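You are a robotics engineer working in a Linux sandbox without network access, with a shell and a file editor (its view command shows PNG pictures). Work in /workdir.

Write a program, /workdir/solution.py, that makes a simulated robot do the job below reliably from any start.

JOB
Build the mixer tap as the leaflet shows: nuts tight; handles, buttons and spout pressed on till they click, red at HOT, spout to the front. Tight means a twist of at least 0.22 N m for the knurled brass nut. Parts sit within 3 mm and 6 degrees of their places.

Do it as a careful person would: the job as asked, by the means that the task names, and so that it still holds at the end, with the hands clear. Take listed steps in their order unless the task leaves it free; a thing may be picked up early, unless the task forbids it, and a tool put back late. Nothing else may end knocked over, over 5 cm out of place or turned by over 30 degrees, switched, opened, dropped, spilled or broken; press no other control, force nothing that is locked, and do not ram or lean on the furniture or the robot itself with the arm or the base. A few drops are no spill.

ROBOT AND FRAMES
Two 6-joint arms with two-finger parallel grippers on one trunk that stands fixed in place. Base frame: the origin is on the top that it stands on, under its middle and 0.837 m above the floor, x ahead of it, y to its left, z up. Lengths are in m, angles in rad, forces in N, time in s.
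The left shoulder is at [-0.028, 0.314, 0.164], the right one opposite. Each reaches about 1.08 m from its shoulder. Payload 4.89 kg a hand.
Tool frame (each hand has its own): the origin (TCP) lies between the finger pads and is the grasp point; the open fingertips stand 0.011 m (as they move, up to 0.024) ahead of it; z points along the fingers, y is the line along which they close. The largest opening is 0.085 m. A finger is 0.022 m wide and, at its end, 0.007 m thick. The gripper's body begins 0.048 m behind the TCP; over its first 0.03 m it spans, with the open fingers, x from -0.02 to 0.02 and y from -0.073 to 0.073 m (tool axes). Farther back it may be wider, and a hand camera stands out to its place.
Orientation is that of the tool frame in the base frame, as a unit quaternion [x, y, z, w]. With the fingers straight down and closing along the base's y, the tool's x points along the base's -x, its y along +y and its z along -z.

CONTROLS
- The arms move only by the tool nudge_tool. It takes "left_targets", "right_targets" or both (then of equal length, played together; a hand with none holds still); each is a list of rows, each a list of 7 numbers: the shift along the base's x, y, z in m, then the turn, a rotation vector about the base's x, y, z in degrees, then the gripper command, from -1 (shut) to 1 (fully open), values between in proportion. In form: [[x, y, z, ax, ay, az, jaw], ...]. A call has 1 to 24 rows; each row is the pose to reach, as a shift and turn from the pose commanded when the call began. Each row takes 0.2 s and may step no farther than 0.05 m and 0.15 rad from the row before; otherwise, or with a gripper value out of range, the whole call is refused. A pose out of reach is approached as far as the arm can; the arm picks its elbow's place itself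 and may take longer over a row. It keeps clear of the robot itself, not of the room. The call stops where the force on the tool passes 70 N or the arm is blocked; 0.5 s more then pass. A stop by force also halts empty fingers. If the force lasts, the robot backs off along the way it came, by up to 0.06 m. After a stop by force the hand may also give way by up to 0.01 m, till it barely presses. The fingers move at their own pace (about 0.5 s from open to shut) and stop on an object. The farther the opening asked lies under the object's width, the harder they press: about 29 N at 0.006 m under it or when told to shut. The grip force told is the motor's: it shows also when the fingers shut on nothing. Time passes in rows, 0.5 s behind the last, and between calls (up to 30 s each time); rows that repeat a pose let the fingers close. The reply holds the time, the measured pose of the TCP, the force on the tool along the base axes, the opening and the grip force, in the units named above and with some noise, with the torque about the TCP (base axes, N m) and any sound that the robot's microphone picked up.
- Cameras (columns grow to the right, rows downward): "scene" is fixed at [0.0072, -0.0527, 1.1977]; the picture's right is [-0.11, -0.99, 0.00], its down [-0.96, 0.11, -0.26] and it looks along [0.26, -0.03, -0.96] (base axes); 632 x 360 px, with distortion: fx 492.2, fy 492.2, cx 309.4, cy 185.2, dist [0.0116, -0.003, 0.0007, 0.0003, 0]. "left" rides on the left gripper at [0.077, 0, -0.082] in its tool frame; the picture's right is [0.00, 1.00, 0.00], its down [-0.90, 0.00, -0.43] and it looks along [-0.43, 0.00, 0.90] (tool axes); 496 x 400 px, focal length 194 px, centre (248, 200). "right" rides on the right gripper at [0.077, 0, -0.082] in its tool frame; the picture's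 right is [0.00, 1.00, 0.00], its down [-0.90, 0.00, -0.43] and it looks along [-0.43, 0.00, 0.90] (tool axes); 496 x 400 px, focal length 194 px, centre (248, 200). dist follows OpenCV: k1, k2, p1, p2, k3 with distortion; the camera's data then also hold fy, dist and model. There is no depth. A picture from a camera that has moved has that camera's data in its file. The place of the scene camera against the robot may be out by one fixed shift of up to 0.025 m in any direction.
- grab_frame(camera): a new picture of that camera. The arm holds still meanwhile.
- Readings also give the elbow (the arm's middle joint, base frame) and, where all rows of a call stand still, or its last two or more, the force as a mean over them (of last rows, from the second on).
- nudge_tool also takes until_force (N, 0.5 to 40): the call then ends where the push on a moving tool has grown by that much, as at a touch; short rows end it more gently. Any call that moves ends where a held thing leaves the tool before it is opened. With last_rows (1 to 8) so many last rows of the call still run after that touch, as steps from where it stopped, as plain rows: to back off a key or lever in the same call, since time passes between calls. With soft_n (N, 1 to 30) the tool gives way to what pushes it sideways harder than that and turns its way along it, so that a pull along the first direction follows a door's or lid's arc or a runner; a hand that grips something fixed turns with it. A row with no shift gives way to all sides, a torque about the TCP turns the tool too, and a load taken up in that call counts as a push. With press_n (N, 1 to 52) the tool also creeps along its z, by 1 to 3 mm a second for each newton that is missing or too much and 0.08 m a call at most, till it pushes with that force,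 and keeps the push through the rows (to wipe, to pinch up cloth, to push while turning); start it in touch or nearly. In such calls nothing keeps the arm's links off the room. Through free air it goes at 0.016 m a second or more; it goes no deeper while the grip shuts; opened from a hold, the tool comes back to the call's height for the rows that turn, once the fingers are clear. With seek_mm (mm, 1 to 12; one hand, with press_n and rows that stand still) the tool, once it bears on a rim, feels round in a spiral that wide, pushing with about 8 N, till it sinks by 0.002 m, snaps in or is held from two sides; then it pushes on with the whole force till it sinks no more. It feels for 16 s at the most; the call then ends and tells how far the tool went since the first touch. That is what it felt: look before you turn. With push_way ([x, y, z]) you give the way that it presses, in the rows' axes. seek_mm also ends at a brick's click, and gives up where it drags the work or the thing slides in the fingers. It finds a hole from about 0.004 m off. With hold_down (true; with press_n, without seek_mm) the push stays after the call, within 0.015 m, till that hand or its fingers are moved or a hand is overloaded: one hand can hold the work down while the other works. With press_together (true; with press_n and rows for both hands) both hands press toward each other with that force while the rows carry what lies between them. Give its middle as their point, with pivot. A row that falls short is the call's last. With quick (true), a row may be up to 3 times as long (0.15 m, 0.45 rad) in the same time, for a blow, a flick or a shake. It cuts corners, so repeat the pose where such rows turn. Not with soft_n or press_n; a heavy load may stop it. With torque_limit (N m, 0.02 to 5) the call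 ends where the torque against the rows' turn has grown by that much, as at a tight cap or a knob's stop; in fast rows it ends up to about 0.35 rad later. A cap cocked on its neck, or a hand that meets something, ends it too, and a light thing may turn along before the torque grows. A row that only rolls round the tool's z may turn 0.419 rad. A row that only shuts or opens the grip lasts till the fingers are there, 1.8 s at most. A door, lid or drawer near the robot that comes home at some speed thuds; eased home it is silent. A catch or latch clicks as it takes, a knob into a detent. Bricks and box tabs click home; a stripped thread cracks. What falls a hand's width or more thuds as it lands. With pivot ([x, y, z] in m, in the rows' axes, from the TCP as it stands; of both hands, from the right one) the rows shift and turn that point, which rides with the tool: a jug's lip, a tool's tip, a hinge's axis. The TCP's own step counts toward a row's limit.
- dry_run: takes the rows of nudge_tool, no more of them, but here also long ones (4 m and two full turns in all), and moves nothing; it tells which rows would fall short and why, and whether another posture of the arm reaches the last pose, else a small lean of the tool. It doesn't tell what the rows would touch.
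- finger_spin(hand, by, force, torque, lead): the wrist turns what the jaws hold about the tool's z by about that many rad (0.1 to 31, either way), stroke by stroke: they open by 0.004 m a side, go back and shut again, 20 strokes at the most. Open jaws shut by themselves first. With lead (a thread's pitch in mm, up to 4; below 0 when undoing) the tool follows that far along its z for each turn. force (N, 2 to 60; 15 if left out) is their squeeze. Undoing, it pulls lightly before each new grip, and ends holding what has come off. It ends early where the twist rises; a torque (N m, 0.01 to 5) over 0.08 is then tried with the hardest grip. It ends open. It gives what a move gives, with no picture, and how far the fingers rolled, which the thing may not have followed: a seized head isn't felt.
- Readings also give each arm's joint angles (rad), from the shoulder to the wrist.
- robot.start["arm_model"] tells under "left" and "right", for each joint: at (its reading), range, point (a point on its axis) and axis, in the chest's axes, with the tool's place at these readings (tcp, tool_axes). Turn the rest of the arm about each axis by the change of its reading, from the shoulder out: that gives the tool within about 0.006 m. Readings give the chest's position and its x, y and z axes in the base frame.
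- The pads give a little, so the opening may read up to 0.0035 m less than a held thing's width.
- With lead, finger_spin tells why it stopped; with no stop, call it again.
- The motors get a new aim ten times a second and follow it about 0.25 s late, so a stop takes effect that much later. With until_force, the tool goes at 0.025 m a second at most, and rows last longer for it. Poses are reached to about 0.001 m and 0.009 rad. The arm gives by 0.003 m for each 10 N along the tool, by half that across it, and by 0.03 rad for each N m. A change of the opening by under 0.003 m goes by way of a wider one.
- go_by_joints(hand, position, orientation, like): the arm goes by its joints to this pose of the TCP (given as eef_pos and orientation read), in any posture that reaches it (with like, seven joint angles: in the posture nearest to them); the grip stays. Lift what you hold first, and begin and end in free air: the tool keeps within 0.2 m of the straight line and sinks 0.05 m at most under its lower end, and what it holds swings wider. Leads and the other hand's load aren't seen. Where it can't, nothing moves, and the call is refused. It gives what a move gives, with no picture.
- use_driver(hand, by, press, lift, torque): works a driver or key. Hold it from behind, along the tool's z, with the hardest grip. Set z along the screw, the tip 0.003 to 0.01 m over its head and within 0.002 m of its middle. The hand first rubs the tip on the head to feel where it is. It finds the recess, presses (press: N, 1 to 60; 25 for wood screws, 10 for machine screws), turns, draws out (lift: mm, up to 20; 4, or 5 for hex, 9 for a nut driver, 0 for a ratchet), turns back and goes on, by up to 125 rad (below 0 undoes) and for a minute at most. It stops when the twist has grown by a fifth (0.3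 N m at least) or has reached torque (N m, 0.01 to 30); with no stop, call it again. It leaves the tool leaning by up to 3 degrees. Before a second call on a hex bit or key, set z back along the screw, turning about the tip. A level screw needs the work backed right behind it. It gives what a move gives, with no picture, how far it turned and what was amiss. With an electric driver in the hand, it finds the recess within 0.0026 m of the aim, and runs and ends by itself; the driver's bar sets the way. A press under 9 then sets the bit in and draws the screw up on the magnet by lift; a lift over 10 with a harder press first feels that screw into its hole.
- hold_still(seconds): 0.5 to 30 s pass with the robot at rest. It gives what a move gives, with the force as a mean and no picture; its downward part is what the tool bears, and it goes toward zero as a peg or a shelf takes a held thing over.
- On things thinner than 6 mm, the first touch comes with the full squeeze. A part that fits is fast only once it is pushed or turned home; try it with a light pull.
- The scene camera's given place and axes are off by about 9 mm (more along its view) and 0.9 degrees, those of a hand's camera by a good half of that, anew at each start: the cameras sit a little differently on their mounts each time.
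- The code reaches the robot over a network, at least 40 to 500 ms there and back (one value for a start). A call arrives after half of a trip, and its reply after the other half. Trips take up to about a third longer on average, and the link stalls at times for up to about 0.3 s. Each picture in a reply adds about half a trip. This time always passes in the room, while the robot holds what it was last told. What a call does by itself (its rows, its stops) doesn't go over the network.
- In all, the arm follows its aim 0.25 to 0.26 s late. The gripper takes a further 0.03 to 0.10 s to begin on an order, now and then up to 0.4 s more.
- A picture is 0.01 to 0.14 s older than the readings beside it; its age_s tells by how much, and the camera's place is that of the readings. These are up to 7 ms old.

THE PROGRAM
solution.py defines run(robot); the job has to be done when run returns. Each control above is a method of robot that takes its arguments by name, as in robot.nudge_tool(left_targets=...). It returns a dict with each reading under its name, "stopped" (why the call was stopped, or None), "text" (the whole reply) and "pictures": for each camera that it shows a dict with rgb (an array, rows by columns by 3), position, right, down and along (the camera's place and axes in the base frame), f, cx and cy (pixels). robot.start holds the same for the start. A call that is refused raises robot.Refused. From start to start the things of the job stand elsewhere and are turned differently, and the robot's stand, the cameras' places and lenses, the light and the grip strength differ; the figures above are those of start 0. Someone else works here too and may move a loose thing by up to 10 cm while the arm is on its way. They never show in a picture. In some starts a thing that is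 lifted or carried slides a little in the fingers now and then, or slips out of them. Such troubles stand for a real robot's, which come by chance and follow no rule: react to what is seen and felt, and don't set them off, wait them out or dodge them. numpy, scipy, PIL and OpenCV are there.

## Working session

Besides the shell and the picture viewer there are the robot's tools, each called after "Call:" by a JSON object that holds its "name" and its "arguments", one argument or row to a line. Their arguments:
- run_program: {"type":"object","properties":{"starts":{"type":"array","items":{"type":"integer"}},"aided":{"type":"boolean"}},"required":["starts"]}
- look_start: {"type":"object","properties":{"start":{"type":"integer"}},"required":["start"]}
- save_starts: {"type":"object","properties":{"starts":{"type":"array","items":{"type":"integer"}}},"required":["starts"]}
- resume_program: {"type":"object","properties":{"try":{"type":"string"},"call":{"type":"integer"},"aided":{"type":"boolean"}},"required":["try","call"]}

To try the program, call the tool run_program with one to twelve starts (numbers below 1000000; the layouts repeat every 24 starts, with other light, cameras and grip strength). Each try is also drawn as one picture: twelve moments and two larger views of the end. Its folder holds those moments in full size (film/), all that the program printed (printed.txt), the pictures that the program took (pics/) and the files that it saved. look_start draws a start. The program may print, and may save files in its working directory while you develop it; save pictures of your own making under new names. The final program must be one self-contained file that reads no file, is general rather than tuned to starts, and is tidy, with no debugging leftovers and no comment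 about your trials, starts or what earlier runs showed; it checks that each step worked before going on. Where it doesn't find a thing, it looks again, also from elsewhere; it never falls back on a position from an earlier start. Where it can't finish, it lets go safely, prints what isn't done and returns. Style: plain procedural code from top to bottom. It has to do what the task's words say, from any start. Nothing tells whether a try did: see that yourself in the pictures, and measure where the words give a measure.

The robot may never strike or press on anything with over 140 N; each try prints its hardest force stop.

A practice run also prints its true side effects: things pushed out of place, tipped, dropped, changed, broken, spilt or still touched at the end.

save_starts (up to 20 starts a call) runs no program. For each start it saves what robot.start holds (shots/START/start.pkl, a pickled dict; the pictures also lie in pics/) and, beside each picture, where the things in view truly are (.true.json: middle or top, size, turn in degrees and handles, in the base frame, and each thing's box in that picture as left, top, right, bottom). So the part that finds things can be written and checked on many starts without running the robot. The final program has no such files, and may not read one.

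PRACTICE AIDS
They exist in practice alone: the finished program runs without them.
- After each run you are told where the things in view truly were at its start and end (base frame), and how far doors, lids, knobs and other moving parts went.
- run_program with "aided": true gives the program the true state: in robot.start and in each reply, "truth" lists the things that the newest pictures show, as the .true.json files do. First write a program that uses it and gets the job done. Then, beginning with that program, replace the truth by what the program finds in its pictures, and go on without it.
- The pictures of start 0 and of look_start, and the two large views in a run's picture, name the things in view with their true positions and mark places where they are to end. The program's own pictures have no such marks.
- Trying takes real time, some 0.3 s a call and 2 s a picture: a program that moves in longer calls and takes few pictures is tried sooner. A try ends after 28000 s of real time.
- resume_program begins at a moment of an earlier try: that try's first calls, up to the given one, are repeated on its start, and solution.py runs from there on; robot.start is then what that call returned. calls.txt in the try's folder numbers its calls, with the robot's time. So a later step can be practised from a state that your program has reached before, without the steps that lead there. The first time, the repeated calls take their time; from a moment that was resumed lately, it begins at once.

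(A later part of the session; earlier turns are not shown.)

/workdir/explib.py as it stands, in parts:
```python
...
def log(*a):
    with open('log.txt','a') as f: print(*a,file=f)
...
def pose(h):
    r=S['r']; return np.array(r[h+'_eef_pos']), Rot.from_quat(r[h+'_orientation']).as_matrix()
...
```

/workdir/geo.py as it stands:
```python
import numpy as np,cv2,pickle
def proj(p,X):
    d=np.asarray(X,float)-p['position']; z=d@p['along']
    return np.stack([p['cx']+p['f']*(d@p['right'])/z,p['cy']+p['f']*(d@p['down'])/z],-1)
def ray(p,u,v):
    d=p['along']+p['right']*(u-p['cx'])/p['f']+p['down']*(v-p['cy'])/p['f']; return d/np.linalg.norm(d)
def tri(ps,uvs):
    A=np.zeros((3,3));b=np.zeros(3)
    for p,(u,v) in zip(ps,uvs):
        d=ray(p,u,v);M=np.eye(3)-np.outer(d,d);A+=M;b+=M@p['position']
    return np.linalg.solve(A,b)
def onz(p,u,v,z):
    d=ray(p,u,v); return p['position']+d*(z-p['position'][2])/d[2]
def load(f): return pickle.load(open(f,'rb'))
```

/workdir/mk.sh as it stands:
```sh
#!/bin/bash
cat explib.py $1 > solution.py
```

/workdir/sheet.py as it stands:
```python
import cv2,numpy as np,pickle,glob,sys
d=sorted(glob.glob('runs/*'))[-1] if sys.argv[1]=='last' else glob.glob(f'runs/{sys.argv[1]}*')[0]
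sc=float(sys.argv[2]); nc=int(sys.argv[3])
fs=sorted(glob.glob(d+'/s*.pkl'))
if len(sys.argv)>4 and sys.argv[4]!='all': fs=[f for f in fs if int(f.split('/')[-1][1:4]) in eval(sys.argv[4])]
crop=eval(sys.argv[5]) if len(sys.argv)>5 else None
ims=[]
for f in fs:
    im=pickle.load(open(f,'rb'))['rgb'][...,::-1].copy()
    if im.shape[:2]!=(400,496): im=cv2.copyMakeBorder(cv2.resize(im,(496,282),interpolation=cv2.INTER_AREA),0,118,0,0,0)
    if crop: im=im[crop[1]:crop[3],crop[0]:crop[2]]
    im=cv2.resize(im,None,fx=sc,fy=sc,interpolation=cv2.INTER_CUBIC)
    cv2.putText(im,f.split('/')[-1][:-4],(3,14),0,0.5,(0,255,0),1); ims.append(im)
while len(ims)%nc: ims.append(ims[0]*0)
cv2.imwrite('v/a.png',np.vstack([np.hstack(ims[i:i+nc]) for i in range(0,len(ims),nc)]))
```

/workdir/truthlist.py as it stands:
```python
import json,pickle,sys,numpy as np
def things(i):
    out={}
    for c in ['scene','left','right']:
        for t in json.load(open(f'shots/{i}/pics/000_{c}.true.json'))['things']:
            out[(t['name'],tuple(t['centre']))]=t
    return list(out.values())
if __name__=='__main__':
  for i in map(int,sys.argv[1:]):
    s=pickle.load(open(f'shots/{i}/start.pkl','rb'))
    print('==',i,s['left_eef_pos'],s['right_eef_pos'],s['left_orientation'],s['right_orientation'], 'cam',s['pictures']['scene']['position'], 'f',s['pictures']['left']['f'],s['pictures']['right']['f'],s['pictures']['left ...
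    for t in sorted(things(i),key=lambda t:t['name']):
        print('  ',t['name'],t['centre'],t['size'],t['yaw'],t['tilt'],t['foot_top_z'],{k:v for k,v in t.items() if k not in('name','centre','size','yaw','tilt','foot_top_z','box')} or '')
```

Call:
{"name": "run_program", "arguments": {
  "starts": [0,1,2,3,4,5,6,7,8,9,10,11],
  "aided": true
}}

```text
start 0: the program ran to its end; ended at 30 s after 23 calls; force stops 0; side effects: none; picture: runs/007_start0/film.png
truly, at the start (base frame, m): mixer body middle [0.263, -0.043, 0.028], turned 22.0 degrees; orange seal middle [0.247, -0.285, 0.022], turned -90.0 degrees; orange seal middle [0.247, -0.345, 0.022], turned -90.0 degrees; orange seal middle [0.247, -0.405, 0.022], turned -90.0 degrees; valve cartridge middle [0.498, -0.222, 0.026], turned -35.0 degrees; bell cover middle [0.216, -0.222, 0.017], turned 90.0 degrees; valve cartridge middle [0.497, -0.554, 0.026], turned -127.0 degrees; bell cover middle [0.474, -0.154, 0.017], turned 55.0 degrees; riser pipe middle [0.442, -0.38, 0.061], turned -90.0 degrees; coil spring middle [0.512, -0.439, 0.03], turned -122.0 degrees; black collar middle [0.188, -0.553, 0.005], turned 112.0 degrees; knurled brass nut middle [0.437, -0.073, 0.007], turned 94.0 degrees; knurled brass nut middle [0.295, -0.439, 0.017], turned 117.0 degrees; knurled brass nut middle [0.189, -0.38, 0.007], turned -123.0 degrees; cross handle middle [0.377, -0.441, 0.025], turned -90.0 degrees; cross handle middle [0.371, -0.535, 0.025], turned -73.0 degrees
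truly, at the end (base frame, m): mixer body middle [0.263, -0.043, 0.028], turned 22.0 degrees; orange seal middle [0.247, -0.285, 0.022], turned -90.0 degrees; orange seal middle [0.247, -0.345, 0.022], turned -90.0 degrees; orange seal middle [0.247, -0.405, 0.022], turned -90.0 degrees; valve cartridge middle [0.498, -0.222, 0.026], turned -35.0 degrees; bell cover middle [0.216, -0.222, 0.017], turned 90.0 degrees; valve cartridge middle [0.497, -0.554, 0.026], turned -127.0 degrees; riser pipe middle [0.442, -0.38, 0.061], turned -90.0 degrees; coil spring middle [0.512, -0.439, 0.03], turned -122.0 degrees; black collar middle [0.188, -0.553, 0.005], turned 112.0 degrees; knurled brass nut middle [0.295, -0.439, 0.017], turned 117.0 degrees; knurled brass nut middle [0.189, -0.38, 0.007], turned -123.0 degrees; cross handle middle [0.377, -0.441, 0.025], turned -90.0 degrees; red button middle [0.247, -0.465, 0.024], turned -90.0 degrees; cross handle middle [0.371, -0.535, 0.025], turned -73.0 degrees; blue button middle [0.247, -0.525, 0.024], turned -90.0 degrees

start 1: the program ran to its end; ended at 36 s after 23 calls; force stops 0; side effects: none; picture: runs/007_start1/film.png
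truly, at the start (base frame, m): mixer body middle [0.341, -0.046, 0.029], turned -104.0 degrees; orange seal middle [0.197, -0.285, 0.022], turned -90.0 degrees; orange seal middle [0.197, -0.345, 0.022], turned -90.0 degrees; orange seal middle [0.197, -0.405, 0.022], turned -90.0 degrees; valve cartridge middle [0.329, -0.212, 0.026], turned 27.0 degrees; bell cover middle [0.452, -0.318, 0.017], turned -64.0 degrees; valve cartridge middle [0.203, -0.169, 0.026], turned 86.0 degrees; bell cover middle [0.487, -0.507, 0.017], turned -51.0 degrees; riser pipe middle [0.392, -0.38, 0.061], turned -90.0 degrees; coil spring middle [0.113, -0.303, 0.012], turned 90.0 degrees; black collar middle [0.14, -0.584, 0.005], turned 176.0 degrees; knurled brass nut middle [0.141, -0.205, 0.007], turned -156.0 degrees; knurled brass nut middle [0.253, -0.313, 0.017], turned 8.0 degrees; knurled brass nut middle [0.457, -0.215, 0.007], turned 18.0 degrees; cross handle middle [0.327, -0.441, 0.025], turned -90.0 degrees; cross handle middle [0.327, -0.52, 0.025], turned -90.0 degrees
truly, at the end (base frame, m): mixer body middle [0.341, -0.046, 0.029], turned -104.0 degrees; orange seal middle [0.197, -0.285, 0.022], turned -90.0 degrees; orange seal middle [0.197, -0.345, 0.022], turned -90.0 degrees; orange seal middle [0.197, -0.405, 0.022], turned -90.0 degrees; valve cartridge middle [0.329, -0.212, 0.026], turned 27.0 degrees; bell cover middle [0.452, -0.318, 0.017], turned -64.0 degrees; valve cartridge middle [0.203, -0.169, 0.026], turned 86.0 degrees; bell cover middle [0.487, -0.507, 0.017], turned -51.0 degrees; riser pipe middle [0.392, -0.38, 0.061], turned -90.0 degrees; coil spring middle [0.113, -0.303, 0.012], turned 90.0 degrees; knurled brass nut middle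 [0.141, -0.205, 0.007], turned -156.0 degrees; knurled brass nut middle [0.253, -0.313, 0.017], turned 8.0 degrees; knurled brass nut middle [0.457, -0.215, 0.007], turned 18.0 degrees; cross handle middle [0.327, -0.441, 0.025], turned -90.0 degrees; red button middle [0.197, -0.465, 0.024], turned -90.0 degrees; cross handle middle [0.327, -0.52, 0.025], turned -90.0 degrees

start 2: the program ran to its end; ended at 34 s after 23 calls; force stops 0; side effects: none; picture: runs/007_start2/film.png
truly, at the start (base frame, m): mixer body middle [0.421, -0.139, 0.028], turned 76.0 degrees; orange seal middle [0.232, -0.343, 0.022], turned -87.0 degrees; orange seal middle [0.235, -0.403, 0.022], turned -87.0 degrees; orange seal middle [0.238, -0.463, 0.022], turned -87.0 degrees; valve cartridge middle [0.215, -0.261, 0.026], turned -130.0 degrees; bell cover middle [0.299, -0.342, 0.027], turned -16.0 degrees; valve cartridge middle [0.514, -0.586, 0.026], turned -26.0 degrees; bell cover middle [0.366, -0.415, 0.027], turned -87.0 degrees; riser pipe middle [0.432, -0.427, 0.061], turned -87.0 degrees; coil spring middle [0.282, -0.573, 0.04], turned 15.0 degrees; black collar middle [0.513, -0.339, 0.005], turned 45.0 degrees; knurled brass nut middle [0.505, -0.394, 0.007], turned -96.0 degrees; knurled brass nut middle [0.205, -0.636, 0.007], turned -154.0 degrees; knurled brass nut middle [0.304, -0.463, 0.017], turned -87.0 degrees; cross handle middle [0.37, -0.491, 0.025], turned -87.0 degrees; red button middle [0.242, -0.522, 0.024], turned -87.0 degrees
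truly, at the end (base frame, m): mixer body middle [0.421, -0.139, 0.028], turned 76.0 degrees; orange seal middle [0.232, -0.343, 0.022], turned -87.0 degrees; orange seal middle [0.235, -0.403, 0.022], turned -87.0 degrees; orange seal middle [0.238, -0.463, 0.022], turned -87.0 degrees; valve cartridge middle [0.215, -0.261, 0.026], turned -130.0 degrees; bell cover middle [0.299, -0.342, 0.027], turned -16.0 degrees; valve cartridge middle [0.514, -0.586, 0.026], turned -26.0 degrees; bell cover middle [0.366, -0.415, 0.027], turned -87.0 degrees; riser pipe middle [0.432, -0.427, 0.061], turned -87.0 degrees; coil spring middle [0.282, -0.573, 0.04], turned 15.0 degrees; black collar middle [0.513, -0.339, 0.005], turned 45.0 degrees; knurled brass nut middle [0.505, -0.394, 0.007], turned -96.0 degrees; knurled brass nut middle [0.205, -0.636, 0.007], turned -154.0 degrees; knurled brass nut middle [0.304, -0.463, 0.017], turned -87.0 degrees; cross handle middle [0.37, -0.491, 0.025], turned -87.0 degrees; red button middle [0.242, -0.522, 0.024], turned -87.0 degrees
truly, parts that move: tap nozzle turns from 0 (shut) to 28 (open) degrees: -0 at the start, -0 to -0 on the way, -0 at the end

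start 3: the program ran to its end; ended at 29 s after 23 calls; force stops 0; side effects: none; picture: runs/007_start3/film.png
truly, at the start (base frame, m): mixer body middle [0.344, -0.124, 0.028], turned 93.0 degrees; orange seal middle [0.248, -0.335, 0.022], turned -90.0 degrees; orange seal middle [0.248, -0.395, 0.022], turned -90.0 degrees; orange seal middle [0.248, -0.455, 0.022], turned -90.0 degrees; valve cartridge middle [0.502, -0.279, 0.026], turned 123.0 degrees; valve cartridge middle [0.514, -0.519, 0.026], turned -118.0 degrees; bell cover middle [0.459, -0.199, 0.017], turned -105.0 degrees; riser pipe middle [0.443, -0.43, 0.061], turned -90.0 degrees; coil spring middle [0.495, -0.461, 0.03], turned -178.0 degrees; black collar middle [0.38, -0.383, 0.015], turned 108.0 degrees; knurled brass nut middle [0.405, -0.3, 0.016], turned 158.0 degrees; knurled brass nut middle [0.29, -0.626, 0.007], turned 141.0 degrees; knurled brass nut middle [0.503, -0.383, 0.007], turned -17.0 degrees; cross handle middle [0.378, -0.491, 0.025], turned -90.0 degrees; red button middle [0.248, -0.515, 0.024], turned -90.0 degrees; cross handle middle [0.378, -0.57, 0.025], turned -90.0 degrees
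truly, at the end (base frame, m): mixer body middle [0.344, -0.124, 0.028], turned 93.0 degrees; orange seal middle [0.248, -0.335, 0.022], turned -90.0 degrees; orange seal middle [0.248, -0.395, 0.022], turned -90.0 degrees; orange seal middle [0.248, -0.455, 0.022], turned -90.0 degrees; valve cartridge middle [0.502, -0.279, 0.026], turned 123.0 degrees; bell cover middle [0.202, -0.247, 0.017], turned 163.0 degrees; valve cartridge middle [0.514, -0.519, 0.026], turned -118.0 degrees; bell cover middle [0.459, -0.199, 0.017], turned -105.0 degrees; riser pipe middle [0.443, -0.43, 0.061], turned -90.0 degrees; coil spring middle [0.495, -0.461, 0.03], turned -178.0 degrees; black collar middle [0.38, -0.383, 0.015], turned 108.0 degrees; knurled brass nut middle [0.405, -0.3, 0.016], turned 158.0 degrees; knurled brass nut middle [0.29, -0.626, 0.007], turned 141.0 degrees; knurled brass nut middle [0.503, -0.383, 0.007], turned -17.0 degrees; cross handle middle [0.378, -0.491, 0.025], turned -90.0 degrees; red button middle [0.248, -0.515, 0.024], turned -90.0 degrees

start 4: the program ran to its end; ended at 28 s after 23 calls; force stops 0; side effects: none; picture: runs/007_start4/film.png
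truly, at the start (base frame, m): mixer body middle [0.322, -0.103, 0.028], turned -94.0 degrees; orange seal middle [0.197, -0.285, 0.022], turned -90.0 degrees; orange seal middle [0.197, -0.345, 0.022], turned -90.0 degrees; valve cartridge middle [0.343, -0.343, 0.036], turned 101.0 degrees; bell cover middle [0.162, -0.132, 0.017], turned 42.0 degrees; valve cartridge middle [0.476, -0.521, 0.026], turned -138.0 degrees; bell cover middle [0.429, -0.121, 0.017], turned -86.0 degrees; riser pipe middle [0.392, -0.38, 0.061], turned -90.0 degrees; coil spring middle [0.168, -0.582, 0.03], turned 147.0 degrees; black collar middle [0.288, -0.586, 0.005], turned -102.0 degrees; knurled brass nut middle [0.427, -0.23, 0.007], turned -90.0 degrees; knurled brass nut middle [0.452, -0.302, 0.007], turned 0.0 degrees; knurled brass nut middle [0.478, -0.417, 0.007], turned 179.0 degrees; cross handle middle [0.327, -0.441, 0.025], turned -90.0 degrees; red button middle [0.197, -0.465, 0.024], turned -90.0 degrees; cross handle middle [0.327, -0.52, 0.025], turned -90.0 degrees
truly, at the end (base frame, m): mixer body middle [0.322, -0.103, 0.028], turned -94.0 degrees; orange seal middle [0.197, -0.285, 0.022], turned -90.0 degrees; orange seal middle [0.197, -0.345, 0.022], turned -90.0 degrees; orange seal middle [0.197, -0.405, 0.022], turned -90.0 degrees; valve cartridge middle [0.343, -0.343, 0.036], turned 101.0 degrees; bell cover middle [0.162, -0.132, 0.017], turned 42.0 degrees; valve cartridge middle [0.476, -0.521, 0.026], turned -138.0 degrees; bell cover middle [0.429, -0.121, 0.017], turned -86.0 degrees; riser pipe middle [0.392, -0.38, 0.061], turned -90.0 degrees; coil spring middle [0.168, -0.582, 0.03], turned 147.0 degrees; black collar middle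 [0.288, -0.586, 0.005], turned -102.0 degrees; knurled brass nut middle [0.427, -0.23, 0.007], turned -90.0 degrees; knurled brass nut middle [0.452, -0.302, 0.007], turned 0.0 degrees; knurled brass nut middle [0.478, -0.417, 0.007], turned 179.0 degrees; cross handle middle [0.327, -0.441, 0.025], turned -90.0 degrees; red button middle [0.197, -0.465, 0.024], turned -90.0 degrees

start 5: the program ran to its end; ended at 29 s after 23 calls; force stops 0; side effects: none; picture: runs/007_start5/film.png
truly, at the start (base frame, m): mixer body middle [0.337, -0.049, 0.028], turned -89.0 degrees; orange seal middle [0.247, -0.235, 0.022], turned -90.0 degrees; orange seal middle [0.247, -0.295, 0.022], turned -90.0 degrees; orange seal middle [0.247, -0.355, 0.022], turned -90.0 degrees; valve cartridge middle [0.499, -0.162, 0.026], turned 76.0 degrees; bell cover middle [0.463, -0.014, 0.017], turned 46.0 degrees; valve cartridge middle [0.344, -0.178, 0.016], turned 8.0 degrees; bell cover middle [0.24, -0.021, 0.017], turned -6.0 degrees; riser pipe middle [0.442, -0.33, 0.061], turned -90.0 degrees; coil spring middle [0.193, -0.46, 0.03], turned 63.0 degrees; black collar middle [0.186, -0.258, 0.005], turned -80.0 degrees; knurled brass nut middle [0.224, -0.101, 0.007], turned 156.0 degrees; knurled brass nut middle [0.506, -0.33, 0.007], turned -54.0 degrees; knurled brass nut middle [0.556, -0.463, 0.007], turned -118.0 degrees; cross handle middle [0.359, -0.376, 0.025], turned 107.0 degrees; red button middle [0.247, -0.415, 0.024], turned -90.0 degrees
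truly, at the end (base frame, m): mixer body middle [0.337, -0.049, 0.028], turned -89.0 degrees; orange seal middle [0.247, -0.235, 0.022], turned -90.0 degrees; orange seal middle [0.247, -0.295, 0.022], turned -90.0 degrees; orange seal middle [0.247, -0.355, 0.022], turned -90.0 degrees; valve cartridge middle [0.499, -0.162, 0.026], turned 76.0 degrees; bell cover middle [0.463, -0.014, 0.017], turned 46.0 degrees; valve cartridge middle [0.344, -0.178, 0.016], turned 8.0 degrees; bell cover middle [0.24, -0.021, 0.017], turned -6.0 degrees; riser pipe middle [0.442, -0.33, 0.061], turned -90.0 degrees; coil spring middle [0.193, -0.46, 0.03], turned 63.0 degrees; black collar middle [0.186, -0.258, 0.005], turned -80.0 degrees; knurled brass nut middle [0.224, -0.101, 0.007], turned 156.0 degrees; knurled brass nut middle [0.506, -0.33, 0.007], turned -54.0 degrees; knurled brass nut middle [0.556, -0.463, 0.007], turned -118.0 degrees; cross handle middle [0.359, -0.376, 0.025], turned 107.0 degrees; red button middle [0.247, -0.415, 0.024], turned -90.0 degrees

start 6: the program ran to its end; ended at 31 s after 23 calls; force stops 0; side effects: none; picture: runs/007_start6/film.png
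truly, at the start (base frame, m): mixer body middle [0.224, -0.008, 0.028], turned 112.0 degrees; orange seal middle [0.247, -0.235, 0.022], turned -90.0 degrees; orange seal middle [0.247, -0.295, 0.022], turned -90.0 degrees; orange seal middle [0.247, -0.355, 0.022], turned -90.0 degrees; valve cartridge middle [0.306, -0.39, 0.036], turned -73.0 degrees; bell cover middle [0.193, -0.473, 0.022], turned 179.0 degrees; valve cartridge middle [0.515, -0.167, 0.026], turned 125.0 degrees; bell cover middle [0.494, -0.517, 0.017], turned -87.0 degrees; riser pipe middle [0.442, -0.33, 0.061], turned -90.0 degrees; coil spring middle [0.498, -0.405, 0.03], turned 139.0 degrees; black collar middle [0.316, -0.531, 0.005], turned -74.0 degrees; knurled brass nut middle [0.19, -0.316, 0.007], turned 123.0 degrees; knurled brass nut middle [0.422, -0.063, 0.007], turned -27.0 degrees; knurled brass nut middle [0.448, -0.14, 0.007], turned -100.0 degrees; cross handle middle [0.377, -0.391, 0.025], turned -90.0 degrees; red button middle [0.247, -0.415, 0.024], turned -90.0 degrees
truly, at the end (base frame, m): mixer body middle [0.224, -0.008, 0.028], turned 112.0 degrees; orange seal middle [0.247, -0.235, 0.022], turned -90.0 degrees; orange seal middle [0.247, -0.295, 0.022], turned -90.0 degrees; orange seal middle [0.247, -0.355, 0.022], turned -90.0 degrees; valve cartridge middle [0.306, -0.39, 0.036], turned -73.0 degrees; bell cover middle [0.193, -0.473, 0.022], turned 179.0 degrees; valve cartridge middle [0.515, -0.167, 0.026], turned 125.0 degrees; bell cover middle [0.494, -0.517, 0.017], turned -87.0 degrees; riser pipe middle [0.442, -0.33, 0.061], turned -90.0 degrees; coil spring middle [0.498, -0.405, 0.03], turned 139.0 degrees; black collar middle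 [0.316, -0.531, 0.005], turned -74.0 degrees; knurled brass nut middle [0.19, -0.316, 0.007], turned 123.0 degrees; knurled brass nut middle [0.422, -0.063, 0.007], turned -27.0 degrees; knurled brass nut middle [0.448, -0.14, 0.007], turned -100.0 degrees; cross handle middle [0.377, -0.391, 0.025], turned -90.0 degrees; red button middle [0.247, -0.415, 0.024], turned -90.0 degrees

start 7: the program ran to its end; ended at 36 s after 23 calls; force stops 0; side effects: none; picture: runs/007_start7/film.png
truly, at the start (base frame, m): mixer body middle [0.423, -0.061, 0.028], turned -59.0 degrees; orange seal middle [0.248, -0.235, 0.022], turned -90.0 degrees; orange seal middle [0.248, -0.295, 0.022], turned -90.0 degrees; orange seal middle [0.248, -0.355, 0.022], turned -90.0 degrees; valve cartridge middle [0.274, -0.002, 0.026], turned -45.0 degrees; bell cover middle [0.378, -0.24, 0.027], turned -90.0 degrees; valve cartridge middle [0.509, -0.305, 0.026], turned 50.0 degrees; bell cover middle [0.513, -0.491, 0.017], turned -128.0 degrees; riser pipe middle [0.443, -0.33, 0.061], turned -90.0 degrees; coil spring middle [0.192, -0.3, 0.03], turned 8.0 degrees; black collar middle [0.19, -0.393, 0.005], turned -54.0 degrees; knurled brass nut middle [0.215, -0.124, 0.007], turned -103.0 degrees; knurled brass nut middle [0.495, -0.372, 0.007], turned -127.0 degrees; knurled brass nut middle [0.211, -0.528, 0.007], turned -39.0 degrees; cross handle middle [0.387, -0.399, 0.025], turned 174.0 degrees; red button middle [0.248, -0.415, 0.024], turned -90.0 degrees
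truly, at the end (base frame, m): mixer body middle [0.423, -0.061, 0.028], turned -59.0 degrees; orange seal middle [0.248, -0.235, 0.022], turned -90.0 degrees; orange seal middle [0.248, -0.295, 0.022], turned -90.0 degrees; orange seal middle [0.248, -0.355, 0.022], turned -90.0 degrees; bell cover middle [0.378, -0.24, 0.027], turned -90.0 degrees; valve cartridge middle [0.509, -0.305, 0.026], turned 50.0 degrees; bell cover middle [0.513, -0.491, 0.017], turned -128.0 degrees; riser pipe middle [0.443, -0.33, 0.061], turned -90.0 degrees; coil spring middle [0.192, -0.3, 0.03], turned 8.0 degrees; black collar middle [0.19, -0.393, 0.005], turned -54.0 degrees; knurled brass nut middle [0.495, -0.372, 0.007], turned -127.0 degrees; knurled brass nut middle [0.211, -0.528, 0.007], turned -39.0 degrees; cross handle middle [0.387, -0.399, 0.025], turned 174.0 degrees; red button middle [0.248, -0.415, 0.024], turned -90.0 degrees; cross handle middle [0.392, -0.494, 0.025], turned 170.0 degrees; blue button middle [0.248, -0.475, 0.024], turned -90.0 degrees

start 8: the program ran to its end; ended at 31 s after 23 calls; force stops 0; side effects: none; picture: runs/007_start8/film.png
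truly, at the start (base frame, m): mixer body middle [0.288, 0.097, 0.028], turned -34.0 degrees; orange seal middle [0.247, -0.185, 0.022], turned -90.0 degrees; orange seal middle [0.247, -0.245, 0.022], turned -90.0 degrees; orange seal middle [0.247, -0.305, 0.022], turned -90.0 degrees; valve cartridge middle [0.532, -0.393, 0.009], turned 51.0 degrees; bell cover middle [0.19, -0.349, 0.017], turned 70.0 degrees; valve cartridge middle [0.517, -0.28, 0.026], turned -146.0 degrees; bell cover middle [0.193, -0.146, 0.017], turned -111.0 degrees; riser pipe middle [0.442, -0.28, 0.061], turned -90.0 degrees; coil spring middle [0.447, -0.49, 0.03], turned -159.0 degrees; black collar middle [0.312, -0.367, 0.015], turned -90.0 degrees; knurled brass nut middle [0.289, -0.156, 0.017], turned 88.0 degrees; knurled brass nut middle [0.365, -0.159, 0.017], turned -154.0 degrees; knurled brass nut middle [0.468, 0.07, 0.007], turned -39.0 degrees; cross handle middle [0.377, -0.341, 0.025], turned -90.0 degrees; red button middle [0.247, -0.365, 0.024], turned -90.0 degrees
truly, at the end (base frame, m): mixer body middle [0.288, 0.097, 0.028], turned -34.0 degrees; orange seal middle [0.247, -0.185, 0.022], turned -90.0 degrees; orange seal middle [0.247, -0.245, 0.022], turned -90.0 degrees; orange seal middle [0.247, -0.305, 0.022], turned -90.0 degrees; valve cartridge middle [0.532, -0.393, 0.009], turned 51.0 degrees; bell cover middle [0.19, -0.349, 0.017], turned 70.0 degrees; valve cartridge middle [0.517, -0.28, 0.026], turned -146.0 degrees; riser pipe middle [0.442, -0.28, 0.061], turned -90.0 degrees; coil spring middle [0.447, -0.49, 0.03], turned -159.0 degrees; black collar middle [0.312, -0.367, 0.015], turned -90.0 degrees; knurled brass nut middle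 [0.289, -0.156, 0.017], turned 88.0 degrees; knurled brass nut middle [0.365, -0.159, 0.017], turned -154.0 degrees; knurled brass nut middle [0.468, 0.07, 0.007], turned -39.0 degrees; cross handle middle [0.377, -0.341, 0.025], turned -90.0 degrees; red button middle [0.247, -0.365, 0.024], turned -90.0 degrees; cross handle middle [0.377, -0.42, 0.025], turned -90.0 degrees

start 9: the program ran to its end; ended at 29 s after 23 calls; force stops 0; side effects: none; picture: runs/007_start9/film.png
truly, at the start (base frame, m): mixer body middle [0.315, 0.0, 0.028], turned -4.0 degrees; orange seal middle [0.247, -0.235, 0.022], turned -90.0 degrees; orange seal middle [0.247, -0.295, 0.022], turned -90.0 degrees; orange seal middle [0.247, -0.355, 0.022], turned -90.0 degrees; valve cartridge middle [0.472, -0.175, 0.026], turned 114.0 degrees; bell cover middle [0.352, -0.213, 0.027], turned -134.0 degrees; valve cartridge middle [0.481, -0.117, 0.026], turned 12.0 degrees; bell cover middle [0.502, -0.335, 0.017], turned 145.0 degrees; riser pipe middle [0.442, -0.33, 0.061], turned -90.0 degrees; coil spring middle [0.187, -0.48, 0.03], turned 17.0 degrees; black collar middle [0.592, -0.389, 0.005], turned -137.0 degrees; knurled brass nut middle [0.232, -0.138, 0.007], turned 57.0 degrees; knurled brass nut middle [0.188, -0.243, 0.007], turned 48.0 degrees; knurled brass nut middle [0.19, -0.403, 0.007], turned 174.0 degrees; cross handle middle [0.377, -0.391, 0.025], turned -90.0 degrees; red button middle [0.247, -0.415, 0.024], turned -90.0 degrees
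truly, at the end (base frame, m): mixer body middle [0.315, 0.0, 0.028], turned -4.0 degrees; orange seal middle [0.247, -0.235, 0.022], turned -90.0 degrees; orange seal middle [0.247, -0.295, 0.022], turned -90.0 degrees; orange seal middle [0.247, -0.355, 0.022], turned -90.0 degrees; bell cover middle [0.352, -0.213, 0.027], turned -134.0 degrees; bell cover middle [0.502, -0.335, 0.017], turned 145.0 degrees; riser pipe middle [0.442, -0.33, 0.061], turned -90.0 degrees; coil spring middle [0.187, -0.48, 0.03], turned 17.0 degrees; black collar middle [0.592, -0.389, 0.005], turned -137.0 degrees; knurled brass nut middle [0.188, -0.243, 0.007], turned 48.0 degrees; knurled brass nut middle [0.19, -0.403, 0.007], turned 174.0 degrees; cross handle middle [0.377, -0.391, 0.025], turned -90.0 degrees; red button middle [0.247, -0.415, 0.024], turned -90.0 degrees; cross handle middle [0.377, -0.47, 0.025], turned -90.0 degrees; blue button middle [0.247, -0.475, 0.024], turned -90.0 degrees; swan neck middle [0.442, -0.434, 0.072], turned 0.0 degrees

start 10: the program ran to its end; ended at 27 s after 23 calls; force stops 0; side effects: none; picture: runs/007_start10/film.png
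truly, at the start (base frame, m): mixer body middle [0.329, 0.029, 0.028], turned -178.0 degrees; valve cartridge middle [0.502, -0.386, 0.026], turned -10.0 degrees; bell cover middle [0.506, -0.224, 0.017], turned -12.0 degrees; valve cartridge middle [0.185, -0.322, 0.026], turned 139.0 degrees; bell cover middle [0.32, -0.074, 0.017], turned -88.0 degrees; riser pipe middle [0.442, -0.33, 0.061], turned -90.0 degrees; coil spring middle [0.199, -0.224, 0.03], turned -165.0 degrees; black collar middle [0.486, -0.307, 0.01], turned 9.0 degrees; knurled brass nut middle [0.191, -0.505, 0.007], turned 44.0 degrees; knurled brass nut middle [0.467, -0.15, 0.007], turned -101.0 degrees; knurled brass nut middle [0.209, -0.135, 0.007], turned -102.0 degrees; cross handle middle [0.377, -0.391, 0.025], turned -90.0 degrees; red button middle [0.247, -0.415, 0.024], turned -90.0 degrees; cross handle middle [0.377, -0.47, 0.025], turned -90.0 degrees; blue button middle [0.247, -0.475, 0.024], turned -90.0 degrees; swan neck middle [0.442, -0.434, 0.072], turned 0.0 degrees
truly, at the end (base frame, m): mixer body middle [0.329, 0.029, 0.028], turned -178.0 degrees; orange seal middle [0.247, -0.235, 0.022], turned -90.0 degrees; orange seal middle [0.247, -0.295, 0.022], turned -90.0 degrees; orange seal middle [0.247, -0.355, 0.022], turned -90.0 degrees; valve cartridge middle [0.502, -0.386, 0.026], turned -10.0 degrees; bell cover middle [0.506, -0.224, 0.017], turned -12.0 degrees; valve cartridge middle [0.185, -0.322, 0.026], turned 139.0 degrees; bell cover middle [0.32, -0.074, 0.017], turned -88.0 degrees; riser pipe middle [0.442, -0.33, 0.061], turned -90.0 degrees; coil spring middle [0.199, -0.224, 0.03], turned -165.0 degrees; black collar middle [0.486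, -0.307, 0.01], turned 9.0 degrees; knurled brass nut middle [0.191, -0.505, 0.007], turned 44.0 degrees; knurled brass nut middle [0.467, -0.15, 0.007], turned -101.0 degrees; knurled brass nut middle [0.209, -0.135, 0.007], turned -102.0 degrees; cross handle middle [0.377, -0.391, 0.025], turned -90.0 degrees; red button middle [0.247, -0.415, 0.024], turned -90.0 degrees

start 11: the program ran to its end; ended at 34 s after 23 calls; force stops 0; side effects: none; picture: runs/007_start11/film.png
truly, at the start (base frame, m): mixer body middle [0.248, 0.023, 0.028], turned -175.0 degrees; orange seal middle [0.247, -0.235, 0.022], turned -90.0 degrees; orange seal middle [0.247, -0.295, 0.022], turned -90.0 degrees; orange seal middle [0.247, -0.355, 0.022], turned -90.0 degrees; valve cartridge middle [0.36, -0.082, 0.026], turned -88.0 degrees; bell cover middle [0.456, 0.03, 0.017], turned 128.0 degrees; valve cartridge middle [0.502, -0.373, 0.026], turned -21.0 degrees; bell cover middle [0.377, -0.315, 0.027], turned -90.0 degrees; riser pipe middle [0.442, -0.33, 0.061], turned -90.0 degrees; coil spring middle [0.197, -0.445, 0.03], turned 22.0 degrees; black collar middle [0.531, -0.439, 0.005], turned -123.0 degrees; knurled brass nut middle [0.472, -0.257, 0.017], turned 69.0 degrees; knurled brass nut middle [0.204, -0.304, 0.014], turned 76.0 degrees; knurled brass nut middle [0.207, -0.119, 0.007], turned -111.0 degrees; cross handle middle [0.377, -0.391, 0.025], turned -90.0 degrees; red button middle [0.247, -0.415, 0.024], turned -90.0 degrees
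truly, at the end (base frame, m): mixer body middle [0.248, 0.023, 0.028], turned -175.0 degrees; orange seal middle [0.247, -0.235, 0.022], turned -90.0 degrees; orange seal middle [0.247, -0.295, 0.022], turned -90.0 degrees; orange seal middle [0.247, -0.355, 0.022], turned -90.0 degrees; valve cartridge middle [0.36, -0.082, 0.026], turned -88.0 degrees; valve cartridge middle [0.502, -0.373, 0.026], turned -21.0 degrees; bell cover middle [0.377, -0.315, 0.027], turned -90.0 degrees; riser pipe middle [0.442, -0.33, 0.061], turned -90.0 degrees; coil spring middle [0.197, -0.445, 0.03], turned 22.0 degrees; black collar middle [0.531, -0.439, 0.005], turned -123.0 degrees; knurled brass nut middle [0.472, -0.257, 0.017], turned 69.0 degrees; knurled brass nut middle [0.204, -0.304, 0.014], turned 76.0 degrees; knurled brass nut middle [0.207, -0.119, 0.007], turned -111.0 degrees; cross handle middle [0.377, -0.391, 0.025], turned -90.0 degrees; red button middle [0.247, -0.415, 0.024], turned -90.0 degrees; cross handle middle [0.377, -0.47, 0.025], turned -90.0 degrees
```

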